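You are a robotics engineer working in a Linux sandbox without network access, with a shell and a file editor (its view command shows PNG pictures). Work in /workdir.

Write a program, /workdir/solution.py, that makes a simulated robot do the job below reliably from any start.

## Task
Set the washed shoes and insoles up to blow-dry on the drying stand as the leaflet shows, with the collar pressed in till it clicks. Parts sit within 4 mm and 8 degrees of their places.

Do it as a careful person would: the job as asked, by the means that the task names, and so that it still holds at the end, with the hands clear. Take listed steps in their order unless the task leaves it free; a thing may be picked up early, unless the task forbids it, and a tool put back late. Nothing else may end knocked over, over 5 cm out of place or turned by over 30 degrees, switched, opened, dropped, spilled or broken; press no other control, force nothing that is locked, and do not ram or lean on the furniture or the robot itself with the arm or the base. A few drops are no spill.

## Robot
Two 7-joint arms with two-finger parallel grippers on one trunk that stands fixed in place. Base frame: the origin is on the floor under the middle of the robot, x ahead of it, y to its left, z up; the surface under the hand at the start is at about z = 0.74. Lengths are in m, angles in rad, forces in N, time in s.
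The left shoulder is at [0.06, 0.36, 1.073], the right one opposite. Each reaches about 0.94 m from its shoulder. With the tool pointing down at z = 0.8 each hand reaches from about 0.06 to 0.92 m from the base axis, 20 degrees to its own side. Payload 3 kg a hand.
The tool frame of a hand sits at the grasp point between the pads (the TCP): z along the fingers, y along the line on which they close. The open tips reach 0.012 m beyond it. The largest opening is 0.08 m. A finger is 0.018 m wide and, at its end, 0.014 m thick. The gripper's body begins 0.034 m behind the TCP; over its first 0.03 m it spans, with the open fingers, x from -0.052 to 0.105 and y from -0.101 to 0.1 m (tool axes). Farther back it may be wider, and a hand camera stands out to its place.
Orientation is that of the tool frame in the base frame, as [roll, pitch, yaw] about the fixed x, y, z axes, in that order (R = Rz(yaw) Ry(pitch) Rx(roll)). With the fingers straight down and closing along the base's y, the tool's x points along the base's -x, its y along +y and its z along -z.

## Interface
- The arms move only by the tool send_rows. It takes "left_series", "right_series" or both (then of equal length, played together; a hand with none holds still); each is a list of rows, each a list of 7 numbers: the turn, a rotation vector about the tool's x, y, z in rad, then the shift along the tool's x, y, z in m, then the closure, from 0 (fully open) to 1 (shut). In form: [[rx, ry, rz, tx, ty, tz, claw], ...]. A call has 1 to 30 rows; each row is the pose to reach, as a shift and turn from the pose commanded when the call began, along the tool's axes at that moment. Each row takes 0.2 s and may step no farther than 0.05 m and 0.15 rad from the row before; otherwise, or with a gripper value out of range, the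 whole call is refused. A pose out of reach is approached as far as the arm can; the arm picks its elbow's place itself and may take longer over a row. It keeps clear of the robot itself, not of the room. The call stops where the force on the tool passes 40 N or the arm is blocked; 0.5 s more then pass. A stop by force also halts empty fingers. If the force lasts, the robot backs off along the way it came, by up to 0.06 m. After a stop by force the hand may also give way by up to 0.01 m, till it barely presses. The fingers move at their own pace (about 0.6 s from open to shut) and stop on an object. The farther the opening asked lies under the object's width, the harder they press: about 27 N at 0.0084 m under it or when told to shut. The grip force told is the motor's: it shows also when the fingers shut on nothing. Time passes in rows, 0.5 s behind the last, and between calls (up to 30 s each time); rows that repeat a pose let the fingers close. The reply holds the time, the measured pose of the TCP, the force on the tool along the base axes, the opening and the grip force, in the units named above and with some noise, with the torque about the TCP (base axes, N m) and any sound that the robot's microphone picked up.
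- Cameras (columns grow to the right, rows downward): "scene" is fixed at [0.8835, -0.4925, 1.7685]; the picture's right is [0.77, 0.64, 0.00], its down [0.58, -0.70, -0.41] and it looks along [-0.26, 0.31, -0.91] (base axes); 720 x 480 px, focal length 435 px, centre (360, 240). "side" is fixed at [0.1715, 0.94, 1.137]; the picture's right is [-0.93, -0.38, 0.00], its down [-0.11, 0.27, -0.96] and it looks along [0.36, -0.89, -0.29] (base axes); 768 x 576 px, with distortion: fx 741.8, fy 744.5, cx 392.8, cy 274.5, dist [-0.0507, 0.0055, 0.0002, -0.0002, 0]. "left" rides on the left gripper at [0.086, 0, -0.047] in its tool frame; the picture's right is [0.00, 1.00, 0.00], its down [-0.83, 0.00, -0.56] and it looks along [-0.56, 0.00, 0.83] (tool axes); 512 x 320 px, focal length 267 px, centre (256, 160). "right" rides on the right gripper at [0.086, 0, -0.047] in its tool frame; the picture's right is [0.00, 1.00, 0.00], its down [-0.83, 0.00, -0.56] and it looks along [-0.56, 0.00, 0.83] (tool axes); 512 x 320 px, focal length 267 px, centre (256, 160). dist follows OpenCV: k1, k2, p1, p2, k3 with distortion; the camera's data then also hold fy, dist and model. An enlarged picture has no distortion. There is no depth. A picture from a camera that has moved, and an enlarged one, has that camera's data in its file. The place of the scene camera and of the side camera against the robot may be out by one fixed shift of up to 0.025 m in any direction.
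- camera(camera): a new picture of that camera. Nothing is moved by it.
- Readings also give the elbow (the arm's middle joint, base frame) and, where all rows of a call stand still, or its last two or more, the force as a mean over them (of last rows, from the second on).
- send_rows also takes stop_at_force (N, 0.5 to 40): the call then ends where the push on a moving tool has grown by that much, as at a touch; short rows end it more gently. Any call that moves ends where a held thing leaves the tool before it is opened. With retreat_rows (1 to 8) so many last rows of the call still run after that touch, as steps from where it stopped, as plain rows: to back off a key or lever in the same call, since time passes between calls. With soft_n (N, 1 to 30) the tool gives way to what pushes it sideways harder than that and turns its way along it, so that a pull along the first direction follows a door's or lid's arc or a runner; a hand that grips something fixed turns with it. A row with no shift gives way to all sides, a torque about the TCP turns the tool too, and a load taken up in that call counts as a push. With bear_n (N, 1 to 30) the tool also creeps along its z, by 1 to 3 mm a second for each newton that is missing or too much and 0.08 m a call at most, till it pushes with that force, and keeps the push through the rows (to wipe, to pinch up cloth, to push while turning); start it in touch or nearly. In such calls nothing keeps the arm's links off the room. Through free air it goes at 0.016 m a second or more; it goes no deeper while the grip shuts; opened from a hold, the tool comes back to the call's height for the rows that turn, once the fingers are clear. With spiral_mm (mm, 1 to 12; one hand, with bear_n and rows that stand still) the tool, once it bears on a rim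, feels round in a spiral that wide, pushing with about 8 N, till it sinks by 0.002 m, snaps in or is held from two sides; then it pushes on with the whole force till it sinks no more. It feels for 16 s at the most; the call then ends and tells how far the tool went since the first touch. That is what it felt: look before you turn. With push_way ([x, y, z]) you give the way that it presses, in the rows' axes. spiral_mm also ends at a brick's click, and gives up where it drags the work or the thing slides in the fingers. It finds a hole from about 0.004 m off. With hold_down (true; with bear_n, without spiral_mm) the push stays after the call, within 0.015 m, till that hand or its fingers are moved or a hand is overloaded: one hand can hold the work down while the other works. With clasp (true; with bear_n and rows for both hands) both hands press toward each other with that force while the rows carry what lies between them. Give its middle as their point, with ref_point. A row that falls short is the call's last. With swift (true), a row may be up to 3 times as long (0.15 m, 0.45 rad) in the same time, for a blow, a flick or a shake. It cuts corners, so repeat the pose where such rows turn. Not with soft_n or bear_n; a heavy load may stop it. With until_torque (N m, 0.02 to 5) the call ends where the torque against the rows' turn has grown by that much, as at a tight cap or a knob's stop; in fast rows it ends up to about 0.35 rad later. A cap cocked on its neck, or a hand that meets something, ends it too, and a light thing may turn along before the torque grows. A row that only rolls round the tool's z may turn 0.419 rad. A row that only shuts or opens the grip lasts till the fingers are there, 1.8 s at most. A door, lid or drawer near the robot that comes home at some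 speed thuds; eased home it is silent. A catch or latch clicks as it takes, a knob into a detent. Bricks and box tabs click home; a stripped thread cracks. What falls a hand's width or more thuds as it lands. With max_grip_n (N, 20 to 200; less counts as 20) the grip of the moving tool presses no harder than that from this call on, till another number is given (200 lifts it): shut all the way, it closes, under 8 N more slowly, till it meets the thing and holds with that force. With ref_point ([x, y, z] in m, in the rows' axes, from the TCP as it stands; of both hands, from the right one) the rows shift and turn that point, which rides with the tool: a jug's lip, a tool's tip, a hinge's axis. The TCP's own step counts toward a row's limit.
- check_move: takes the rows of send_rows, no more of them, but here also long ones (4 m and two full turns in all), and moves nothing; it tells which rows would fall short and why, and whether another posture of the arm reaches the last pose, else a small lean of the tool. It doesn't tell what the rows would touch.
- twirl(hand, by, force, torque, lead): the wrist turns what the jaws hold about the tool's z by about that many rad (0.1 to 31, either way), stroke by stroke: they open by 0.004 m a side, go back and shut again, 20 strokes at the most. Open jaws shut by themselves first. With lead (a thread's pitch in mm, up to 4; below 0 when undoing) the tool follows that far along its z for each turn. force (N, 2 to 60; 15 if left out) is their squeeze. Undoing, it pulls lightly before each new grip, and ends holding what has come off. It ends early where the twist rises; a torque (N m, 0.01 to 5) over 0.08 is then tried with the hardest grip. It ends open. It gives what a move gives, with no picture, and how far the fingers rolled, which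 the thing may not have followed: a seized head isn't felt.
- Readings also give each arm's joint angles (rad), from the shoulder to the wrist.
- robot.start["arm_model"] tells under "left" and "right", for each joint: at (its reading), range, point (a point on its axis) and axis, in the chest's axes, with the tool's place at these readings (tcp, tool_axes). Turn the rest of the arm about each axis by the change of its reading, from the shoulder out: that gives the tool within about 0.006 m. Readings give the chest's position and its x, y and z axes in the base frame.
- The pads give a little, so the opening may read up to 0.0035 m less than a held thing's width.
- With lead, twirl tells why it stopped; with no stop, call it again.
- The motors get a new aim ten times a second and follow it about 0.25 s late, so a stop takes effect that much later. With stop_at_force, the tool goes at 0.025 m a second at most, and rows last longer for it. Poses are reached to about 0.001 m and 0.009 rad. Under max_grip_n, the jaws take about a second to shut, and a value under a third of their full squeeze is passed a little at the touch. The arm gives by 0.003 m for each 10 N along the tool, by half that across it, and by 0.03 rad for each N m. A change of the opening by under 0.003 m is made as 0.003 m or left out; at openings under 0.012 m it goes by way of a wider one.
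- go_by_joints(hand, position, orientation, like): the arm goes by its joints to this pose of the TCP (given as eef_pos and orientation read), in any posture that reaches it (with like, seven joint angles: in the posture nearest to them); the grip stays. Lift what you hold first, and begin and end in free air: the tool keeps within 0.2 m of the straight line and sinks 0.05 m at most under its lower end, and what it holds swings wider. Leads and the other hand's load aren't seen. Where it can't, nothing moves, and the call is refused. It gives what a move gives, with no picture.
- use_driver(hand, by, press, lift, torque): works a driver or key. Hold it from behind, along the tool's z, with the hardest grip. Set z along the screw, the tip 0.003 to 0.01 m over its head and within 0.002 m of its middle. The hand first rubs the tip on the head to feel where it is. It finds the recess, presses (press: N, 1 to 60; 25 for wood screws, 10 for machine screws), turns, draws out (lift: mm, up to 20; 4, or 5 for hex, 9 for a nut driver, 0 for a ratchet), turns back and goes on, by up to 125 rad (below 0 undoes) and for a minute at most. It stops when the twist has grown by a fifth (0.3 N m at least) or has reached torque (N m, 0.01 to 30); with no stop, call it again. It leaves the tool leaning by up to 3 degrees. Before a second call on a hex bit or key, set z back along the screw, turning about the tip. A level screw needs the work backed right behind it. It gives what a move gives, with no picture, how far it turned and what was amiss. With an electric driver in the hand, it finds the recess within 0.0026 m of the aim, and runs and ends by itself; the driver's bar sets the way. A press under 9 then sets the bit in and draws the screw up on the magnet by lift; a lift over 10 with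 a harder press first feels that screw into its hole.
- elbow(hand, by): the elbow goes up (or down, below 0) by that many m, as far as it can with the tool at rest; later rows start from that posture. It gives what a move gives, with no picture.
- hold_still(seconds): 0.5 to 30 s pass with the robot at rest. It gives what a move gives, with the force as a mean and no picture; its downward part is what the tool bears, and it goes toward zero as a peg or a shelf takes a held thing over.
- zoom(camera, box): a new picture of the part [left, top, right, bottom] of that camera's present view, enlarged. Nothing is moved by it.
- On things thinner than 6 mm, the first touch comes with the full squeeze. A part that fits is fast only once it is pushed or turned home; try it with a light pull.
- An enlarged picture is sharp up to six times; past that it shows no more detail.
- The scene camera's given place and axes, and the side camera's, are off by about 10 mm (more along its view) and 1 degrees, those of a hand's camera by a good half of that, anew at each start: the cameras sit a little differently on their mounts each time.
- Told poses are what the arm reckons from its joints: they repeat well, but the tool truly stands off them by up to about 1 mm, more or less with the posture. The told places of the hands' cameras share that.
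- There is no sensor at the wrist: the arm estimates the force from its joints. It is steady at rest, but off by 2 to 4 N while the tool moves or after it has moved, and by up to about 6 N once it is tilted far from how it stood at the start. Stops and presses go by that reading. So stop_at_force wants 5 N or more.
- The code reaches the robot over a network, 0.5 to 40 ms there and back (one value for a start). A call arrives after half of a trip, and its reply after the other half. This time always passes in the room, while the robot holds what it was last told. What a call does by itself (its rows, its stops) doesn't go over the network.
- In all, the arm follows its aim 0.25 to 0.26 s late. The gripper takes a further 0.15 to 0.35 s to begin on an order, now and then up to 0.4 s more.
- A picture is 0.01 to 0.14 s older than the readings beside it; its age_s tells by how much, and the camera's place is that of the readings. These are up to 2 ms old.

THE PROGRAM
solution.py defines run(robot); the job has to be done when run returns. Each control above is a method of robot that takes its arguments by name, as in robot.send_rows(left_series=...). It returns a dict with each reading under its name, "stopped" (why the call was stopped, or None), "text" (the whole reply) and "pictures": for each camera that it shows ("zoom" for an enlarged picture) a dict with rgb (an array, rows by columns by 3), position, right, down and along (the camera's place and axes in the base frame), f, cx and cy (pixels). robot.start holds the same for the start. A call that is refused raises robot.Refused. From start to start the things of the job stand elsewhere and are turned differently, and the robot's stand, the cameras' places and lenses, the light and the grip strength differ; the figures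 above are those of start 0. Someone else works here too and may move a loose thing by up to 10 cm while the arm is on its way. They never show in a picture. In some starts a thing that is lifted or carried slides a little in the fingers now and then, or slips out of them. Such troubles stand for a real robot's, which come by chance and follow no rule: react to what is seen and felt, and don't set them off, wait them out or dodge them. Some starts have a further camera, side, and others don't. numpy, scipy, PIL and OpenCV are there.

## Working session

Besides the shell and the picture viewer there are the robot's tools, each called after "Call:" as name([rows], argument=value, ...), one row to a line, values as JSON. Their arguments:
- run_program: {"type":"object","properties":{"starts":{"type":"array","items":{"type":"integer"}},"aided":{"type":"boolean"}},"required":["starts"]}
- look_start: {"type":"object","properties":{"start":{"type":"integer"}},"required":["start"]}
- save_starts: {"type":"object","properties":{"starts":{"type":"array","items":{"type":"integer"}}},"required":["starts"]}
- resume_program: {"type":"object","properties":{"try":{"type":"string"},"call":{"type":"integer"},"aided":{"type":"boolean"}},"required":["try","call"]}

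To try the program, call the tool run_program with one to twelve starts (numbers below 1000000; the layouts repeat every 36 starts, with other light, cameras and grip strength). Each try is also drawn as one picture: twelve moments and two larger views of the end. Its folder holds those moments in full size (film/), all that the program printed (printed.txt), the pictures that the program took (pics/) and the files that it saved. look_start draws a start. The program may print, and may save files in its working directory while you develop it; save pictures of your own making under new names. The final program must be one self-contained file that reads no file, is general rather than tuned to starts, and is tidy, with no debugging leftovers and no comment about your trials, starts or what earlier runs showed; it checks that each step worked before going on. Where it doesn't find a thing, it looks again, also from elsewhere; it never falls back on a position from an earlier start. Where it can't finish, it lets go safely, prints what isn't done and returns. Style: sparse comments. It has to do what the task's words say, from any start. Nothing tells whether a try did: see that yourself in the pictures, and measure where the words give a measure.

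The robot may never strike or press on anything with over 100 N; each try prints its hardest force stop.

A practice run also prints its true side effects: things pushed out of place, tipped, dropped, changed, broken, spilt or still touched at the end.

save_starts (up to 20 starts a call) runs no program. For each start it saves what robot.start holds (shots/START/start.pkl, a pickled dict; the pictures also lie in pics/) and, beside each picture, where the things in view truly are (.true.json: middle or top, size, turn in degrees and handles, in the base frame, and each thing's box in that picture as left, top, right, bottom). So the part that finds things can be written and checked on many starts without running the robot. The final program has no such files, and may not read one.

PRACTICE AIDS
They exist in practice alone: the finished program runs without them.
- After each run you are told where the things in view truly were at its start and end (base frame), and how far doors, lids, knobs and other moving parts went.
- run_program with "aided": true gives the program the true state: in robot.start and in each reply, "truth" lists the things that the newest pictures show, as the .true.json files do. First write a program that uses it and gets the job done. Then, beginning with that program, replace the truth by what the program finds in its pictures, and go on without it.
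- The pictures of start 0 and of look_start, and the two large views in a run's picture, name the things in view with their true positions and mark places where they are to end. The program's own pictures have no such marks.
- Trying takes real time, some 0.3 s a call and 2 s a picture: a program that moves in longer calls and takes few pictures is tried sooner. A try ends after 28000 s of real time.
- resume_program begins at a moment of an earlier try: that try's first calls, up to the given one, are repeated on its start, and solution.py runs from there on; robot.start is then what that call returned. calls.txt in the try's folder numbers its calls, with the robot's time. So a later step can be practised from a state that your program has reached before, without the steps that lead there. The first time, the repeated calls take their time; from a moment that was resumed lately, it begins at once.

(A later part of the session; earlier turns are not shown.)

```bash
cd /workdir && wc -l src/*.py && cat src/a_geometry.py src/b_arm.py
```

```text
  288 src/a_geometry.py
  187 src/b_arm.py
  146 src/c_vision.py
  114 src/d_things.py
  210 src/e_find.py
  232 src/f_plan.py
  453 src/g_job.py
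  113 src/z_dev.py
 1743 total
"""Sets the washed shoes and insoles up to blow-dry on the drying stand.

Lengths are in mm and heights count from the table top. Poses are 4 x 4 matrices.
"""
import functools
import itertools

import cv2
import numpy as np
from scipy.interpolate import CubicSpline
from scipy.spatial import ConvexHull, cKDTree
from scipy.spatial.distance import cdist
from scipy.spatial.transform import Rotation

TABLE = np.array([0, 0, 740.0])
UP = np.array([0, 0, 1.0])
DOWN = np.diag([-1.0, 1, -1, 1])


class Mishap(Exception):
    """A step did not go as planned; it may name a thing whose place is in doubt."""

    def __init__(self, text, thing=None):
        super().__init__(text)
        self.thing = thing


class Stuck(Exception):
    """The job cannot go on."""


# ---------------------------------------------------------------- poses

def pose(rotation, position):
    T = np.eye(4)
    T[:3, :3], T[:3, 3] = rotation, position
    return T


def shift(x=0, y=0, z=0):
    return pose(np.eye(3), (x, y, z))


def turn(x=0, y=0, z=0):
    return pose(Rotation.from_euler('xyz', (x, y, z), degrees=True).as_matrix(), 0)


def twist(six):
    return pose(Rotation.from_rotvec(six[3:]).as_matrix(), six[:3])


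def untwist(T):
    return np.r_[T[:3, 3], Rotation.from_matrix(T[:3, :3]).as_rotvec()]


inv = np.linalg.inv


def apply(T, points):
    return np.asarray(points) @ T[:3, :3].T + T[:3, 3]


def length(v):
    return np.sqrt(dot(v, v))


def dot(a, b):
    return np.einsum('...i,...i', a, b)


def unit(v):
    return v / (length(v)[..., None] + 1e-12)


def wrap(angle):
    return (angle + np.pi) % (2 * np.pi) - np.pi


def heading_of(T):
    return np.degrees(np.arctan2(T[1, 0], T[0, 0]))


def apart(A, B):
    """Distance (mm) and angle (degrees) between two poses."""
    six = untwist(inv(A) @ B)
    return length(six[:3]), np.degrees(length(six[3:]))


def between(A, B, mm, degrees):
    """Poses from A (left out) straight to B, in steps no larger than those given."""
    six = untwist(inv(A) @ B)
    steps = max(1, int(np.ceil(max(np.divide(apart(A, B), (mm, degrees))))))
    return [A @ twist(six * (k + 1) / steps) for k in range(steps)]


# ---------------------------------------------------------------- shapes

class Mesh:
    """Quads lofted through rings of points; each quad has a colour letter."""

    def __init__(self, *lofts, crease=0.5):
        vertices, quads, colours, edges = [], [], [], []
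        for rings, letters in lofts:
            rings = np.asarray(rings, float)
            m, n = rings.shape[:2]
            v = sum(map(len, vertices)) + np.arange(m * n).reshape(m, n)
            w = np.roll(v, -1, 1)
            q = sum(map(len, quads)) + np.arange((m - 1) * n).reshape(m - 1, n)
            beside = np.vstack([q[0], q, q[-1]])
            vertices.append(rings.reshape(-1, 3))
            quads.append(np.stack([v[:-1], w[:-1], w[1:], v[1:]], -1).reshape(-1, 4))
            colours.append(np.broadcast_to(np.array(list(letters))[:, None], q.shape).ravel())
            edges.append(np.stack([v, w, beside[:-1], beside[1:]], -1).reshape(-1, 4))
            edges.append(np.stack([v[:-1], v[1:], np.roll(q, 1, 1), q], -1).reshape(-1, 4))
        self.vertices, quads, edges = np.vstack(vertices), np.vstack(quads), np.vstack(edges)
        self.colours = np.concatenate(colours)
        corners = self.vertices[quads]
        across = np.cross(corners[:, 2] - corners[:, 0], corners[:, 3] - corners[:, 1])
        self.middles, self.normals = corners.mean(1), unit(across)
        self.edges = edges[length(self.vertices[edges[:, 0]] - self.vertices[edges[:, 1]]) > 1e-3]
        a, b = self.edges[:, 2:].T
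        self.sharp = (a == b) | (self.colours[a] != self.colours[b])
        self.sharp |= dot(self.normals[a], self.normals[b]) < crease
        triangles = np.vstack([corners[:, :3], corners[:, [0, 2, 3]]])
        areas = length(np.cross(triangles[:, 1] - triangles[:, 0], triangles[:, 2] - triangles[:, 0])) / 2
        self.triangles = triangles[areas > 1e-4]
        self.area = areas.sum()
        low, high = self.vertices.min(0), self.vertices.max(0)
        self.centre, self.radius = (low + high) / 2, length(high - low) / 2
        self.hull = self.vertices[ConvexHull(self.vertices).vertices]

        random = np.random.default_rng(0)
        pick = random.choice(len(areas), int(self.area / 5), p=areas / self.area)
        self.spots = np.einsum('ni,nij->nj', random.dirichlet([1, 1, 1], len(pick)), triangles[pick])
        self.spot_quads = pick % len(quads)
        ends = self.vertices[self.edges[self.sharp, :2]]
        rims = [np.linspace(a, b, int(length(b - a) / 3) + 2) for a, b in ends]
        points = np.vstack([*rims, self.spots])
        self.cloud = points[np.unique(points // 3.5, axis=0, return_index=True)[1]]

    def lowest(self, poses):
        return (poses[..., 2, :3] @ self.hull.T).min(-1) + poses[..., 2, 3]

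    def marks(self, cue):
        """Spots on the outside, with their normals and colour letters; the cue colour gets more than its share."""
        pick = np.arange(480)
        pick[::7] = np.resize(np.flatnonzero(self.colours[self.spot_quads] == cue)[::-1], len(pick[::7]))
        spots, quads = self.spots[pick], self.spot_quads[pick]
        bare = [not self.hides(spot + 200 * normal, [spot - 1.1 * normal])[0]
                for spot, normal in zip(spots, self.normals[quads])]
        return spots[bare].astype(np.float32), self.normals[quads[bare]].astype(np.float32), self.colours[quads[bare]]

    def hides(self, eye, points):
        """Which of the points lie behind this mesh as seen from the eye."""
        P = self.triangles - eye
        A = np.cross(P[:, [1, 2, 0]], P[:, [2, 0, 1]])
        volume = dot(A[:, 0], P[:, 0])
        facing = volume < -1e-5
        A = (A[facing] / volume[facing, None, None]).astype(np.float32)
        rays = (points - eye).astype(np.float32)
        a, b, c = (A[:, k] @ rays.T for k in range(3))
        return ((np.minimum(np.minimum(a, b), c) > 0) & (a + b + c > 1 + 1.2 / length(rays))).any(0)


def lathe(profile, letters, x=0, y=0, sides=24):
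    a = np.arange(sides) * 2 * np.pi / sides
    ring = np.c_[np.cos(a), np.sin(a), 0 * a] * 2 / (1 + np.cos(np.pi / sides))
    return [r * ring + (x, y, z) for r, z in profile], letters


def prism(outline, heights, letters):
    outline = np.asarray(outline, float)
    middle = 0 * outline + outline.mean(0)
    rings = [(middle, heights[0]), *[(outline, z) for z in heights], (middle, heights[-1])]
    return [np.c_[ring, np.full(len(ring), z)] for ring, z in rings], letters


def block(x, y, half_x, half_y, heights, letters):
    return prism(np.array([[-1, -1], [1, -1], [1, 1], [-1, 1]]) * (half_x, half_y) + (x, y), heights, letters)


def moved(loft, T):
    return apply(T, loft[0]), loft[1]


def mirrored(half, count=32):
    """A smooth closed curve through the points of its half at y >= 0."""
    half = np.array(half, float)
    ring = np.vstack([half, half[-2::-1] * (1, -1, 1)])
    return CubicSpline(np.linspace(0, 1, len(ring)), ring, bc_type='periodic')(np.arange(count) / count)


def slot(y, floor, clips, posts, letter):
    walls = [block(x, y + side * 5, 12, 1.65, (floor, floor + 20.2), letter) for x in clips for side in (-1, 1)]
    return walls + [block(x, y, 1.6, 6, (floor, floor + 30), letter) for x in posts]


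def stand_mesh():
    a = np.arange(9) * np.pi / 8
    widths = (0, 19.1, 28, 28.8, 30.7, 36.3, 32.2, 18.6, 0)
    sole = mirrored(np.c_[0 * a, widths, 0 * a], 48)
    sole[:, 0] = 93.75 * np.cos(np.arange(48) * np.pi / 24)
    corners = np.array([(168, -70, 0), (168, 70, 0), (48, 70, 0), (48, -70, 0), (168, -70, 0)])
    box = np.roll(np.vstack([np.linspace(a, b, 6, endpoint=False) for a, b in zip(corners, corners[1:])]), -3, 0)
    well = lathe([(23, 42), (23, 18.1), (0, 18.1)], '', 132)[0]
    parts = [block(0, 0, 170, 115, (0, 12), 'w'), ([box + z * UP for z in (12, 18, 42)] + well, 'kttkk'),
             block(-164, 0, 1.5, 80.5, (12, 33), 'w')]
    parts += [block(-55.4, y, 84.9, 1.7, (12, 17), 'w') for y in (-88, 0, 88)]
    for side in (-1, 1):
        parts.append(lathe([(10.25, 42.05), (0, 42.05)], 'k', 68, side * 44))
        parts.append(([k * sole + (-62.25, side * 44.3, 12.3) for k in (1, 0)], 'f'))
        parts += slot(side * 102.4, 12, (-15.3, -110.6), (30.9, -151.8), 'w')
    return Mesh(*parts)


def shoe_mesh():
    rings = [mirrored(np.transpose(ring)) for ring in (
        ((89.9, 83, 64.1, 34.9, 5.1, -34.9, -63.3, -82.1, -89.1),
         (0, 18.1, 27.8, 28.1, 28.6, 31, 27.1, 14.2, 0), (0, 0, 0, 0, 0, 0, 0.5, 4, 6.5)),
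        ((93.6, 85.7, 65.2, 35.1, 4.6, -35.8, -64, -83.9, -92.7),
         (0, 20.4, 29.6, 30, 29.9, 34, 28.7, 13.7, 0), (7.9, 7.6, 6.6, 8.4, 8.5, 9.6, 11.1, 16, 19.2)),
        ((87.9, 81.1, 63.9, 35.5, 2.2, -34, -64.6, -84.1, -90.2),
         (0, 16.4, 24.4, 25, 25.9, 31.4, 27.5, 15.2, 0), (22.6, 22.8, 23.4, 22, 19.7, 17.7, 18, 21.6, 24.3)),
        ((88.5, 82.2, 64.3, 38.7, 11.5, -30.1, -58.7, -80, -83.4),
         (0, 16.8, 23.9, 25.1, 25.8, 28.8, 27.2, 13.2, 0), (38.6, 35.5, 36.1, 35, 37.1, 30.9, 26.2, 30.1, 26.7)),
        ((82.2, 76.1, 62.9, 39.4, 16.3, -4.8, -32, -45.8, -49.8),
         (0, 12.7, 19.9, 22.1, 23.3, 21.5, 17.7, 9.8, 0), (61.7, 63.3, 54.3, 49.9, 60.1, 51.9, 38.3, 36, 35)),
        ((79.9, 73.6, 62.3, 33.8, 16.8, -3.3, -29.9, -38.1, -41.9),
         (0, 11.5, 18.9, 18.7, 22.5, 19.6, 14.7, 8.4, 0), (66.3, 66, 58.2, 56.3, 67.1, 59, 45.4, 41.6, 41.8)))]
    mesh = Mesh(([np.zeros((32, 3)), *rings, np.tile((10, 0, 48), (32, 1))], 'wwwgggg'), crease=-2)
    ring, x = np.arange(len(mesh.colours)) // 32, mesh.middles[:, 0]
    mesh.colours[(ring >= 3) & (x > 62)] = 'y'
    mesh.colours[(ring >= 3) & (x < -68) | (ring >= 5)] = 'k'
    return mesh


def insole_mesh():
    outline = [(-79.9, 9.2), (-69.1, 1.3), (-55, 0), (30, 0), (44.8, 3.6), (59.4, 10.9), (70.9, 22), (78.5, 33.7),
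               (82.7, 43), (78.2, 54.1), (68.1, 60.5), (56, 62.5), (39.9, 60.7), (22, 55.9), (-1.7, 44.1),
               (-28, 41.1), (-52, 41.2), (-68, 38), (-80.5, 28.3), (-83, 18)]
    return Mesh(moved(prism(outline, (-1.95, 1.95), 'n'), turn(x=90)))


def joiner_mesh():
    return Mesh(lathe([(0, 0), (9, 0), (10, 1), (10, 24), (14.5, 24), (14.5, 38), (10, 38), (10, 61), (9.2, 62),
                       (7.7, 62), (0, 62)], 'wwwwwwwwwk'))


def spout_mesh():
    arc = np.linspace(0, np.pi / 2, 6)
    way = [(37.5, 26, 0, 11), *[(28.1 + 9.4 * np.cos(a), 36.6 + 9.4 * np.sin(a), a, 11) for a in arc],
           *[(-31.2 - 9.4 * np.sin(a), 36.6 + 9.4 * np.cos(a), a + np.pi / 2, 11) for a in arc],
           (-40.6, 19, np.pi, 11), (-40.6, 0, np.pi, 8.4), (-40.6, 0, np.pi, 0)]
    tube = [apply(shift(x, 0, z) @ turn(y=-np.degrees(a)), lathe([(r, 0)], '', sides=20)[0][0]) for x, z, a, r in way]
    return Mesh(lathe([(0, 0), (14, 0), (14, 26), (0, 26)], 'w', 37.5), (tube, 'b'))


def cartridge_mesh():
    holes = [lathe([(2.35, 6.05), (0, 6.05)], 'k', 16.6 * np.cos(a), 16.6 * np.sin(a), 8)
             for a in np.arange(12) * np.pi / 6]
    return Mesh(lathe([(0, 0), (22.1, 0), (22.1, 6), (0, 6)], 'l'), block(0, 0, 9.8, 2.9, (6, 22.5), 'l'), *holes)


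def collar_mesh():
    return Mesh(lathe([(16, 0), (22.4, 0), (22.4, 8), (28, 8), (28, 40), (20.3, 40), (20.3, 12), (16, 12), (16, 0)],
                      'o'))


def dryer_mesh():
    barrel = lathe([(0, 0), (20, 0), (20, 30), (20.6, 30.5), (25.6, 62), (27.8, 90), (28.2, 111.8), (26, 126),
                    (19.4, 135.5), (10, 138.1), (0, 139.3)], 'mmmwwwpppp')
    handle = lathe([(13.45, 20), (13.45, 63.5), (17.25, 63.5), (17.25, 101), (13.45, 101), (13.45, 112.7),
                    (0, 112.7)], 'pcccpp', sides=16)
    return Mesh(barrel, moved(handle, shift(z=92.35) @ turn(y=86.25)), block(43, 0, 7, 4, (108, 112), 'w'))


def rack_mesh():
    return Mesh(block(0, 0, 100, 32, (0, 10), 'd'),
                *[part for y in (-20, 20) for part in slot(y, 10, (-50.2, 45.2), (-91.4, 91.4), 'd')])


def holder_mesh():
    return Mesh(block(0, 0, 45, 45, (0, 36), 'd'), lathe([(20.6, 36.05), (0, 36.05)], 'h'))


def leaflet_mesh():
    return Mesh(moved(block(0, 150, 210, 150, (-1, 0), 'c'), shift(0, -95.5, 2) @ turn(x=61.3)),
                moved(block(0, 134, 210, 134, (0, 1), 'c'), shift(0, 96.5, 0) @ turn(x=100.3)))


# ---------------------------------------------------------------- arms

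SHOULDER = {'left': np.array([60, 360, 333.0]), 'right': np.array([60, -360, 333.0])}
CAMERA = pose(np.transpose([[0, 1, 0], [-0.8271, 0, -0.5621], [-0.5621, 0, 0.8271]]), (86, 0, -47))
WIDE = 80


def posture(side, T):
    """Joint angles with the elbow up for tool poses T, with the wrist, the elbow and the wrist's distance."""
    x, z = T[..., :3, 0], T[..., :3, 2]
    wrist = hub = T[..., :3, 3] - 207 * z
    for _ in range(6):
        line = wrist - SHOULDER[side]
        way, span = unit(line), np.clip(length(line), 200, 719.3)
        left = unit(np.cross(UP, way))
        above = np.cross(way, left)
        dip = np.arccos((span ** 2 + 392.8 ** 2 - 326.6 ** 2) / (2 * span * 392.8)) + 0.2116
        forearm = way * np.cos(dip)[..., None] - above * np.sin(dip)[..., None]
        bend = np.cross(forearm, z)
        bent_back = (dot(bend, left) < 0) & (dot(forearm, z) > 0.88)
        hinge = bend * np.where(bent_back, -1, 1)[..., None] + 0.15 * left
        hinge = unit(hinge - z * dot(hinge, z)[..., None])
        out = np.cross(z, hinge)
        wrist = hub - 88 * out
    rise = np.arccos((span ** 2 + 326.6 ** 2 - 392.8 ** 2) / (2 * span * 326.6))
    elbow = SHOULDER[side] + 326.6 * (way * np.cos(rise)[..., None] + above * np.sin(rise)[..., None])
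    sign = 1 if side == 'right' else -1
    joints = np.stack([sign * np.arctan2(way[..., 1], way[..., 0]), np.arccos(way[..., 2]) - rise - 0.2554, 0 * dip,
                       dip + rise + 0.2554, sign * np.arctan2(dot(hinge, np.cross(forearm, left)), dot(hinge, left)),
                       np.arctan2(dot(forearm, out), dot(forearm, z)),
                       wrap(sign * np.arctan2(dot(x, hinge), -dot(x, out)) + 0.785) - 0.785], -1)
    return joints, wrist, elbow, length(wrist - SHOULDER[side])


def strain(side, T):
    """How awkward the tool poses are for the arm: 0 is easy, inf is out of reach."""
    joints, _, _, span = posture(side, T)
    roll, bend, spin = abs(joints[..., 4]), joints[..., 5], abs(joints[..., 6] + 0.785)
    cost = (np.maximum(span - 690, 0) / 14) ** 2 + (np.maximum(spin - 2.2, 0) / 0.3) ** 2 + 0.1 * spin + 0.5 * roll ** 2
    fine = (span < 715) & (span > 270) & (spin < 2.7) & (roll < 2.1) & (bend > -0.35) & (bend < 2.8)
    return np.where(fine, cost, np.inf)


def swing_and_yaw(T):
    axis = np.cross(-UP, T[:3, 2])
    swing = unit(axis) * np.arctan2(length(axis), -T[2, 2])
    flat = twist(np.r_[0, 0, 0, -swing]) @ T @ DOWN
    return swing, np.arctan2(flat[1, 0], flat[0, 0])


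def sweep(side, A, B):
    """Poses from A to B that turn the hand the way round that its last joint allows."""
    (swing_a, yaw_a), (swing_b, yaw_b) = swing_and_yaw(A), swing_and_yaw(B)
    short = wrap(yaw_b - yaw_a)
    for by in (short, short - np.copysign(2 * np.pi, short)):
        steps = int(max(length(B[:3, 3] - A[:3, 3]) / 35, (abs(by) + length(swing_b - swing_a)) / 0.125)) + 1
        poses = np.array([twist(np.r_[A[:3, 3] + t * (B[:3, 3] - A[:3, 3]), swing_a + t * (swing_b - swing_a)])
                          @ turn(z=np.degrees(yaw_a + t * by)) @ DOWN for t in np.linspace(0, 1, steps + 1)])
        if abs(np.diff(posture(side, poses)[0][:, 6])).max() < 1:
            break
    return list(poses[1:])


def hand_boxes(opening):
    """The hand as boxes (low and high corner) in the tool frame; the fingers come first."""
    g = opening / 2
    finger = [((-9, g, -7), (9, g + 13.5, 12)), ((-10, g + 2, -17), (10, g + 19, -7)),
              ((-10.5, g + 3, -34), (10.5, g + 26, -17))]
    other = [((a[0], -b[1], a[2]), (b[0], -a[1], b[2])) for a, b in finger]
    return np.array([*finger, *other, ((-20, -101, -55), (20, 101, -34)), ((-32, -103, -100), (32, 103, -55)),
                     ((-53, -19, -82), (-20, 19, -43)), ((20, -24, -100), (112, 24, -35)),
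                     ((-55, -55, -290), (55, 55, -100))], float)


def hand_corners(opening):
    boxes = hand_boxes(opening)
    return np.vstack([boxes[:, pick, (0, 1, 2)] for pick in itertools.product((0, 1), repeat=3)])


@functools.cache
def hand_mesh(opening):
    """The hand without its wrist, in the tool frame."""
    return Mesh(*[block(*(low + high)[:2] / 2, *(high - low)[:2] / 2, (low[2], high[2]), 'w')
                  for low, high in hand_boxes(opening)[:-1]])


def hand_gap(points, opening):
    """The least distance, up to 30 mm, from the hand to points given in the tool frame."""
    points = points[(points[:, 2] < 42) & (points[:, 2] > -320) & (abs(points[:, 1]) < 133)
                    & (abs(points[:, 0] - 28) < 114)]
    gap = 30.0
    for low, high in hand_boxes(opening):
        outside = np.maximum(low - points, points - high)
        outside = outside[outside.max(1) < gap]
        if len(outside):
            gap = min(gap, (length(np.maximum(outside, 0)) + np.minimum(outside.max(1), 0)).min())
    return gap


class Arm:
    def __init__(self, robot, side):
        self.robot, self.side = robot, side
        self.mount, self.white = np.eye(4), None
        self.held = self.grasp = self.grip = self.bias = None
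        self.read(robot.start)
        self.opening = WIDE

    def read(self, reply):
        side = self.side
        self.T = pose(Rotation.from_euler('xyz', reply[side + '_orientation']).as_matrix(),
                      1000 * np.array(reply[side + '_eef_pos']) - TABLE)
        self.gap = 1000 * reply[side + '_finger_gap']
        self.force = np.array(reply[side + '_contact_force'])
        self.joints = np.array(reply[side + '_joint angles'])
        if self.held:
            self.held.T = self.T @ inv(self.grip)
        return reply

    def play(self, poses, **options):
        """Runs through the poses; returns the last reply."""
        for start in range(0, len(poses), 30):
            steps = [untwist(inv(self.T) @ T) for T in poses[start:start + 30]]
            if start:
                steps[0] *= min(1, 45 / length(steps[0][:3] + 1e-9), 0.14 / length(steps[0][3:] + 1e-9))
            rows = [[*map(float, six[3:]), *map(float, six[:3] / 1000), 1 - self.opening / WIDE] for six in steps]
            reply = self.read(self.robot.send_rows(**{self.side + '_series': rows}, **options))
            if self.held and (not self.grips(self.grasp) or 'left the tool' in (reply['stopped'] or '')):
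                thing, self.held = self.held, None
                raise Mishap(f'the {thing.kind.name} slipped out of the fingers', thing)
            if reply['stopped']:
                break
        return reply

    def follow(self, poses, **options):
        """Runs through the poses and raises Mishap if that is cut short."""
        stopped = self.play(poses, **options)['stopped']
        if stopped or apart(self.T, poses[-1])[0] > 15:
            raise Mishap(f'the {self.side} arm did not get there: {stopped or "out of reach"}')

    def line(self, T, step=20, **options):
        self.follow(between(self.T, T, step, 6), **options)

    def settle(self, T):
        for _ in range(3):
            distance, angle = apart(self.T, T)
            if distance < 0.3 and angle < 0.2:
                break
            self.follow(between(self.T, T, 10, 3) + [T])

    def feel(self, T, force):
        """Moves slowly towards T and tells whether it met something on the way."""
        return bool(self.play(between(self.T, T, 4, 3), stop_at_force=force)['stopped'])

    def open(self, opening):
        self.opening = float(np.clip(opening, 0, WIDE))
        self.play([self.T] * 3)

    def grips(self, grasp):
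        return self.gap > max(1.2, 0.7 * grasp.width - 2)

    def unwind(self):
        """Brings the elbow back up if it has drifted."""
        joints, _, elbow, _ = posture(self.side, self.T)
        if abs(self.joints[2]) > 0.9 and np.isfinite(strain(self.side, self.T)):
            try:
                self.read(self.robot.go_by_joints(
                    hand=self.side, position=((self.T[:3, 3] + TABLE) / 1000).tolist(), like=joints.tolist(),
                    orientation=Rotation.from_matrix(self.T[:3, :3]).as_euler('xyz').tolist()))
            except self.robot.Refused:
                pass

    def picture(self, thing=None, margin=15):
        """A picture of the hand's camera, enlarged to the thing if one is given."""
        if thing is not None:
            points = apply(inv(self.T @ self.mount @ CAMERA) @ thing.T, thing.mesh.vertices)
            depth = np.maximum(points[:, 2:], 20)
            pixels = np.clip(points[:, :2] / depth * 266.7, (-256, -160), (256, 160))
            low, high = pixels.min(0), pixels.max(0)
            half = max(((high - low) / 2 + margin * 266.7 / depth.mean()) / (1.6, 1)) * np.array([1.6, 1])
            if half[1] < 130:
                half = np.maximum(half, (64, 40))
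                middle = np.clip((low + high) / 2 + (256, 160), half, (512, 320) - half)
                reply = self.robot.zoom(camera=self.side, box=np.r_[middle - half, middle + half].tolist())
                return View(self, reply['pictures']['zoom'])
        return View(self, self.robot.camera(camera=self.side)['pictures'][self.side])
```

```bash
cd /workdir && cat src/d_things.py src/f_plan.py
```

```text
# ---------------------------------------------------------------- the things and how to hold them

class Grasp:
    def __init__(self, T, width, play, cost):
        self.T, self.width, self.cost = T, width, cost
        self.opening = min(width + 2 * play, WIDE)


def grasps(point, width, play, pitches=(0,), rolls=(0,), yaws=(0,), frame=np.eye(4), cost=0, per=15):
    """Grasps from above in the frame, closing along its y, with the camera on either side."""
    return [Grasp(shift(*point) @ frame @ turn(z=yaw) @ turn(x=roll) @ turn(y=pitch) @ DOWN @ turn(z=flip), width, play,
                  cost + (pitch / per) ** 2 + (roll / per) ** 2)
            for yaw, roll, pitch, flip in itertools.product(yaws, rolls, pitches, (0, 180))]


class Kind:
    """cue is the colour that gives a thing away, and needs the least score of a sighting."""

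    def __init__(self, name, count, mesh, cue, needs, candidates=(), spins=1, rests=(np.eye(4),), trust=1):
        self.name, self.count, self.mesh, self.cue, self.rests, self.trust = name, count, mesh, cue, rests, trust
        self.needs, self.marks, self.alike = needs, mesh.marks(cue), [np.eye(4)]
        self.round = spins > 4
        self.twins = np.array([turn(z=360 * k / spins) for k in range(spins)])
        self.grasps = [g for g in candidates
                       if all(hand_gap(apply(inv(g.T @ shift(z=-back)), mesh.cloud), g.opening) > 1.2
                              for back in (0, 8, 20))]

    def misfit(self, A, B):
        """Distance of the middles (mm) and angle (degrees) between two poses, leaving out turns that don't show."""
        angle = min(apart(A, B @ twin)[1] for twin in self.twins)
        if self.round:
            angle = np.degrees(np.arccos(min(dot(A[:3, 2], B[:3, 2]), 1)))
        return length(apply(A, self.mesh.centre) - apply(B, self.mesh.centre)), angle

    def differ(self, A, B):
        distance, angle = self.misfit(A, B)
        return distance > 6 or angle > 12


class Thing:
    def __init__(self, kind, T, mesh=None):
        self.kind, self.mesh, self.T = kind, mesh or kind.mesh, T

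    @property
    def middle(self):
        return apply(self.T, self.mesh.centre)

    @property
    def level(self):
        """The upright frame at the thing's origin that heads the way its x does."""
        return shift(*self.T[:3, 3]) @ turn(z=heading_of(self.T))

    @property
    def upright(self):
        return self.T[2, 2] > 0.95

    @property
    def spread(self):
        """How it may be off where it rests."""
        if self.kind is INSOLE and self.upright:
            return np.array([30, 30, 0, 0.15, 0, 0.5])
        if self.kind is DRYER or self.T[2, 2] < 0.9999:
            return LOOSE
        return SLIDING * (1, 1, 1, 1, 1, not self.kind.round)


def span(limit, step):
    return np.arange(-limit, limit + 1, step)


STAND = Kind('stand', 1, stand_mesh(), 't', 0.9)
LEAFLET = Kind('leaflet', 1, leaflet_mesh(), 'c', 0.65, trust=0.02)
RACK = Kind('insole rack', 1, rack_mesh(), 'd', 0.65, spins=2)
HOLDER = Kind('dryer holder', 1, holder_mesh(), 'd', 0.8, spins=4)
SHOE = Kind('shoe', 2, shoe_mesh(), 'g', 0.8, grasps((14, 0, 40), 51.5, 10, span(30, 15), span(10, 10)), trust=0.2)
INSOLE = Kind('insole', 2, insole_mesh(), 'n', 0.7, [g for x, z in ((10, 39), (-15, 34), (-35, 33))
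                                        for g in grasps((x, 0, z), 4, 8, span(30, 15), cost=(x / 20) ** 2)])
JOINER = Kind('joiner', 2, joiner_mesh(), 'k', 0.95, grasps((0, 0, 53), 20, 9, span(45, 15), per=10), spins=24)
SPOUT = Kind('spout', 2, spout_mesh(), 'b', 0.85, grasps((17, 0, 47), 22, 9, span(30, 15), span(30, 10), per=10))
CARTRIDGE = Kind('cartridge', 1, cartridge_mesh(), 'l', 0.95, grasps((0, 0, 22), 5.8, 8, span(20, 10), per=10), spins=2)
COLLAR = Kind('collar', 1, collar_mesh(), 'o', 0.95, grasps((0, 0, 30), 56, 9, span(45, 15), per=10), spins=24)
DRYER = Kind('dryer', 1, dryer_mesh(), 'p', 0.9,
             grasps((0, 0, 112), 56.4, 10, span(45, 15), span(30, 15), yaws=(-20, 0, 20))
             + [g for side in (-1, 1) for rise in (0, -15, -30, -45) for yaw in span(20, 10)
                for g in grasps((0, 0, 65), 51.5, 9, (side * (90 - rise),), frame=turn(z=90 + yaw), per=90,
                                cost=(yaw / 12) ** 2 + (rise / 20) ** 2)],
             rests=(shift(z=19.5) @ turn(84.9, 6.1), shift(z=19.5) @ turn(-84.9, 6.1)))
CARTRIDGE.alike = [turn(z=yaw) for yaw in range(0, 180, 30)]
LEAFLET.alike = [shift(x, y) for x in span(20, 20) for y in span(16, 16)]
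RACK.alike = [shift(y=y) @ turn(z=yaw) for y in (-4, 0, 4) for yaw in (-3, 0, 3)]
KINDS = (LEAFLET, STAND, HOLDER, RACK, SHOE, INSOLE, SPOUT, CARTRIDGE, COLLAR, DRYER, JOINER)


class Seat:
    """A place for a kind of thing on a base; depth is how far it sinks in and push how hard it is pressed home."""

    def __init__(self, kind, x, y, z, depth=0, push=0, leeway=(3.4, 7)):
        self.kind, self.local, self.depth, self.push, self.leeway = kind, shift(x, y, z), depth, push, leeway


STEPS = [[Seat(SHOE, -60, y, 12, leeway=(2.5, 3)) for y in (-44, 44)],
         [Seat(INSOLE, -60.3, y, 12, 20) for y in (-102.4, 102.4)],
         [Seat(JOINER, 68, y, 18, 24, 10) for y in (-44, 44)],
         [Seat(SPOUT, 30.5, y, 56, 24, 10) for y in (-44, 44)],
         [Seat(CARTRIDGE, 132, 0, 18, 24, 6)],
         [Seat(COLLAR, 132, 0, 34, 8, 25)],
         [Seat(DRYER, 132, 0, 46, 28, 8)]]
SEATS = [seat for seats in STEPS for seat in seats]
IN_HOLDER = Seat(DRYER, 0, 0, 7, 29)
IN_COLLAR = Seat(DRYER, 132, 0, 46, 28)
IN_RACK = [Seat(INSOLE, -3, y, 10, 20) for y in (-20, 20)]
SPINS = np.array([turn(z=yaw) for yaw in range(0, 360, 15)])


# ---------------------------------------------------------------- planning

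SIDES = ('left', 'right')
STANDOFF = 85
PARK = {'left': shift(420, 500, 380) @ turn(z=-90) @ DOWN, 'right': shift(480, -400, 380) @ turn(z=-90) @ DOWN}


def other_side(side):
    return SIDES[side == 'left']


def bulk(side, T):
    """Middles of balls of 62 mm radius that fill the arm from the hand to the elbow."""
    _, wrist, elbow, _ = posture(side, T)
    return np.vstack([apply(T, [(0, 0, -155), (0, 0, -207)]), np.linspace(wrist, elbow, 6)])


class Table:
    """The table fills a corner of the room: walls stand at its back and on its right.

    Until its edges are measured the walls count as near, and all below the height `clear` counts as taken.
    """
    DEPTH, WIDTH = 830, 1280

    def __init__(self):
        self.front, self.back, self.right, self.left, self.clear = 200, 1000, -510, 780, 265

    def measure(self, views):
        front, left = table_edges(views)
        if front is not None:
            self.front, self.back = front, front + self.DEPTH
        if left is not None:
            self.right, self.left = left - self.WIDTH, left

    def holds(self, points, margin=25):
        x, y = points[..., 0], points[..., 1]
        return (abs(2 * x - self.front - self.back) < self.back - self.front - 2 * margin) & (
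            abs(2 * y - self.right - self.left) < self.left - self.right - 2 * margin)


class Room:
    """What the hand, the wrist and a carried thing have to keep clear of."""

    def __init__(self, things, table, hands=None):
        """hands gives the pose and opening of each hand as an obstacle to the other; by default they are parked."""
        self.table = table
        self.parts = [(t.middle, t.mesh.radius, apply(t.T, t.mesh.cloud)) for t in things]
        self.tree = cKDTree(np.vstack([[(0, 0, -1e3)], *[part[2] for part in self.parts]]), balanced_tree=False)
        self.hands = hands or {side: (PARK[side], WIDE) for side in SIDES}
        self.balls = {side: bulk(side, T) for side, (T, _) in self.hands.items()}

    def to_other_arm(self, side, T, opening, balls):
        others, (there, width) = self.balls[other_side(side)], self.hands[other_side(side)]
        gap = min(cdist(balls, others).min() - 124, cdist(apply(T, hand_corners(opening)), others).min() - 62,
                  cdist(apply(there, hand_corners(width)), balls).min() - 62)
        if length(T[:3, 3] - there[:3, 3]) < 330:
            gap = min(gap, hand_gap(apply(inv(T) @ there, hand_mesh(round(width)).cloud[::3]), opening))
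        return gap

    def to_walls(self, points):
        table = self.table
        return min(table.back - points[:, 0].max(), points[:, 1].min() - table.right, points[:, 2].min() - table.clear)

    def to_things(self, points, limit=30):
        return min(limit, self.tree.query(points, distance_upper_bound=limit)[0].min())

    def gap(self, side, T, opening, load=None):
        """The least clearance, up to 30 mm, with the tool at T; load holds points in the tool frame."""
        balls = bulk(side, T)
        gap = min(self.to_walls(apply(T, hand_corners(opening))), self.to_walls(balls[2:]) - 62,
                  self.to_things(balls[2:], 92) - 62, balls[-1, 1] - self.table.right - 105,
                  self.to_other_arm(side, T, opening, balls))
        back, middle = inv(T), apply(T, (0, 0, -130))
        for centre, radius, points in self.parts:
            if gap > -5 and length(centre - middle) < radius + 215:
                gap = min(gap, hand_gap(apply(back, points), opening))
        if load is not None:
            points = apply(T, load)
            gap = min(gap, self.to_walls(points), self.to_things(points))
        return gap

    def route(self, arm, goal):
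        """The lowest clear way of the hand to the goal."""
        side, start, opening = arm.side, arm.T, max(arm.opening, arm.gap)
        load = apply(inv(arm.grip), arm.held.mesh.cloud[::3]) if arm.held else None
        leave, arrive = (min(15, self.gap(side, T, opening, load)) - 2 for T in (start, goal))

        def raised(T, height, inward):
            back = unit((SHOULDER[side] - T[:3, 3]) * (1, 1, 0))
            return shift(*(inward * back + max(height - T[2, 3], 0) * UP)) @ T

        def shortfall(legs, bound):
            worst = 0
            for poses, need in legs:
                if not np.isfinite(strain(side, np.array(poses))).all():
                    worst = max(worst, 3)
                if (posture(side, np.array(poses))[3] > 718).any():
                    worst = max(worst, 12)
                for T in poses:
                    if worst >= bound:
                        return worst
                    worst = max(worst, need - self.gap(side, T, opening, load))
            return worst

        ways = []
        if max(np.divide(apart(start, goal), (60, 20))) < 1:
            ways.append([(between(start, goal, 15, 6), min(leave, arrive))])
        low = min(start[2, 3], goal[2, 3])
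        for rise, inward in sorted(itertools.product((0, 25, 50, 80, 120, 170, 240), (0, 50, 120)), key=sum):
            a, b = raised(start, low + rise, inward), raised(goal, low + rise, inward)
            ways.append([(between(start, a, 22, 6), leave), (sweep(side, a, b), 22), (between(b, goal, 22, 6), arrive)])
        best, least = None, 18
        for legs in ways:
            missing = shortfall(legs, least)
            if missing < least:
                best, least = [T for poses, _ in legs for T in poses], missing
            if least <= 0:
                break
        if best is None:
            raise Mishap(f'no clear way for the {side} hand')
        return best

    def toll(self, side, T, opening, closed):
        """The cost of the tight spots when the hand comes to T along its fingers and lifts from there."""
        ways = [(T @ shift(z=-back), opening) for back in (0, 20, 50, STANDOFF)]
        ways += [(shift(z=rise) @ T, closed) for rise in (25, 55)]
        if (posture(side, np.array([way[0] for way in ways]))[3] > 716).any():
            return np.inf
        gap = 30
        for where, width in ways:
            gap = min(gap, self.gap(side, where, width))
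            if gap < 1:
                return np.inf
        return (max(11 - gap, 0) / 3) ** 2

    def viewpoint(self, side, target, distance, heading=None, face=None):
        """An easy and clear tool pose from which the hand's camera looks at the target, and its cost.

        The view is from above or, if the normal of a face is given, as squarely at that face as may be.
        """
        slopes = (56, 68, 80) if face is None else (32, 42, 52, 64)
        tries = list(itertools.product(range(0, 360, 15), slopes, (1, 1.2, 1.5)))
        poses = np.array([turn(y=55.8 - slope, z=yaw) @ DOWN for yaw, slope, _ in tries])
        for T, (_, _, far) in zip(poses, tries):
            T[:3, 3] = target - apply(T @ CAMERA, (0, 0, far * distance))
        yaws, slopes, fars = np.transpose(tries)
        costs = strain(side, poses) + 8 * (fars - 1)
        costs += (80 - slopes) / 24 if face is None else 20 * (1 - abs((poses @ CAMERA)[:, :3, 2] @ face)) ** 2
        if heading is not None:
            costs += (wrap(np.radians(yaws - heading)) / 0.3) ** 2
        for k in np.argsort(costs):
            if np.isfinite(costs[k]) and self.gap(side, poses[k], WIDE) > 25:
                return costs[k], poses[k]
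        return np.inf, None


class Stop:
    """A place where a thing can be taken up or put down, as the poses that it may have there and their costs."""

    def __init__(self, kind, poses, costs=0, seat=None, base=None):
        self.kind, self.seat, self.base = kind, seat, base
        self.poses = (np.array(poses)[:, None] @ kind.twins).reshape(-1, 4, 4)
        self.extra = np.repeat(np.zeros(len(poses)) + costs, len(kind.twins))

    def rate(self, holds):
        tools = self.poses[:, None] @ np.array([g.T for g in holds])
        lowest = (tools[..., 2, :3] @ hand_corners(60).T).min(-1) + tools[..., 2, 3]
        self.costs = np.stack([strain(side, tools) + np.where(lowest < 1, np.inf, self.extra[:, None])
                               for side in SIDES], 1)
        self.checked = {}

    def check(self, room, holds, side, g, taking):
        """Adds the clearance to the cost of the best pose for this hand and grasp; False if that was done before."""
        k = self.costs[:, side, g].argmin()
        if (k, side, g) in self.checked:
            return False
        grasp = holds[g]
        T, narrow = self.poses[k] @ grasp.T, grasp.width + 7
        toll, opening = room.toll(SIDES[side], T, grasp.opening, grasp.width), grasp.opening
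        if toll > 1:
            toll, opening = min((toll, opening), (room.toll(SIDES[side], T, narrow, grasp.width) + 1 + taking, narrow))
        self.costs[k, side, g] += toll
        self.checked[k, side, g] = opening
        return True

    def choice(self, side, g):
        k = self.costs[:, side, g].argmin()
        return self.poses[k], self.checked[k, side, g]


class InHand(Stop):
    """Where a chain begins if a hand has the thing already, in the last of the holds."""

    def __init__(self, arm):
        self.side = SIDES.index(arm.side)

    def rate(self, holds):
        self.costs = np.full((1, 2, len(holds)), np.inf)
        self.costs[0, self.side, -1] = 0

    def check(self, *_):
        return False


def cheapest(room, holds, stops):
    """The best chain of up to three carries from the first stop to the second, as its cost and its carries.

    A carry is (from, to, side, grasp). Clearances are worked out only for chains that look best.
    """
    for stop in stops:
        stop.rate(holds)
    least = np.array([stop.costs.min(0).ravel() for stop in stops])
    own = np.tile([g.cost + 12 for g in holds], 2)
    legs = np.array([(least + row + own).min(1) for row in least])
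    np.fill_diagonal(legs, 0)
    while True:
        totals = legs[0][:, None] + legs + legs[:, 1]
        a, b = np.unravel_index(totals.argmin(), totals.shape)
        if not np.isfinite(totals[a, b]):
            return np.inf, []
        chain = list(dict.fromkeys([0, a, b, 1]))
        carries = [(m, n, *divmod((least[m] + least[n] + own).argmin(), len(holds))) for m, n in zip(chain, chain[1:])]
        for m, side, g in [(m, side, g) for *ends, side, g in carries for m in ends]:
            if stops[m].check(room, holds, side, g, m == 0):
                least[m] = stops[m].costs.min(0).ravel()
                legs[m] = legs[:, m] = (least + least[m] + own).min(1)
                legs[m, m] = 0
                break
        else:
            return totals[a, b], [(stops[m], stops[n], side, g) for m, n, side, g in carries]
```

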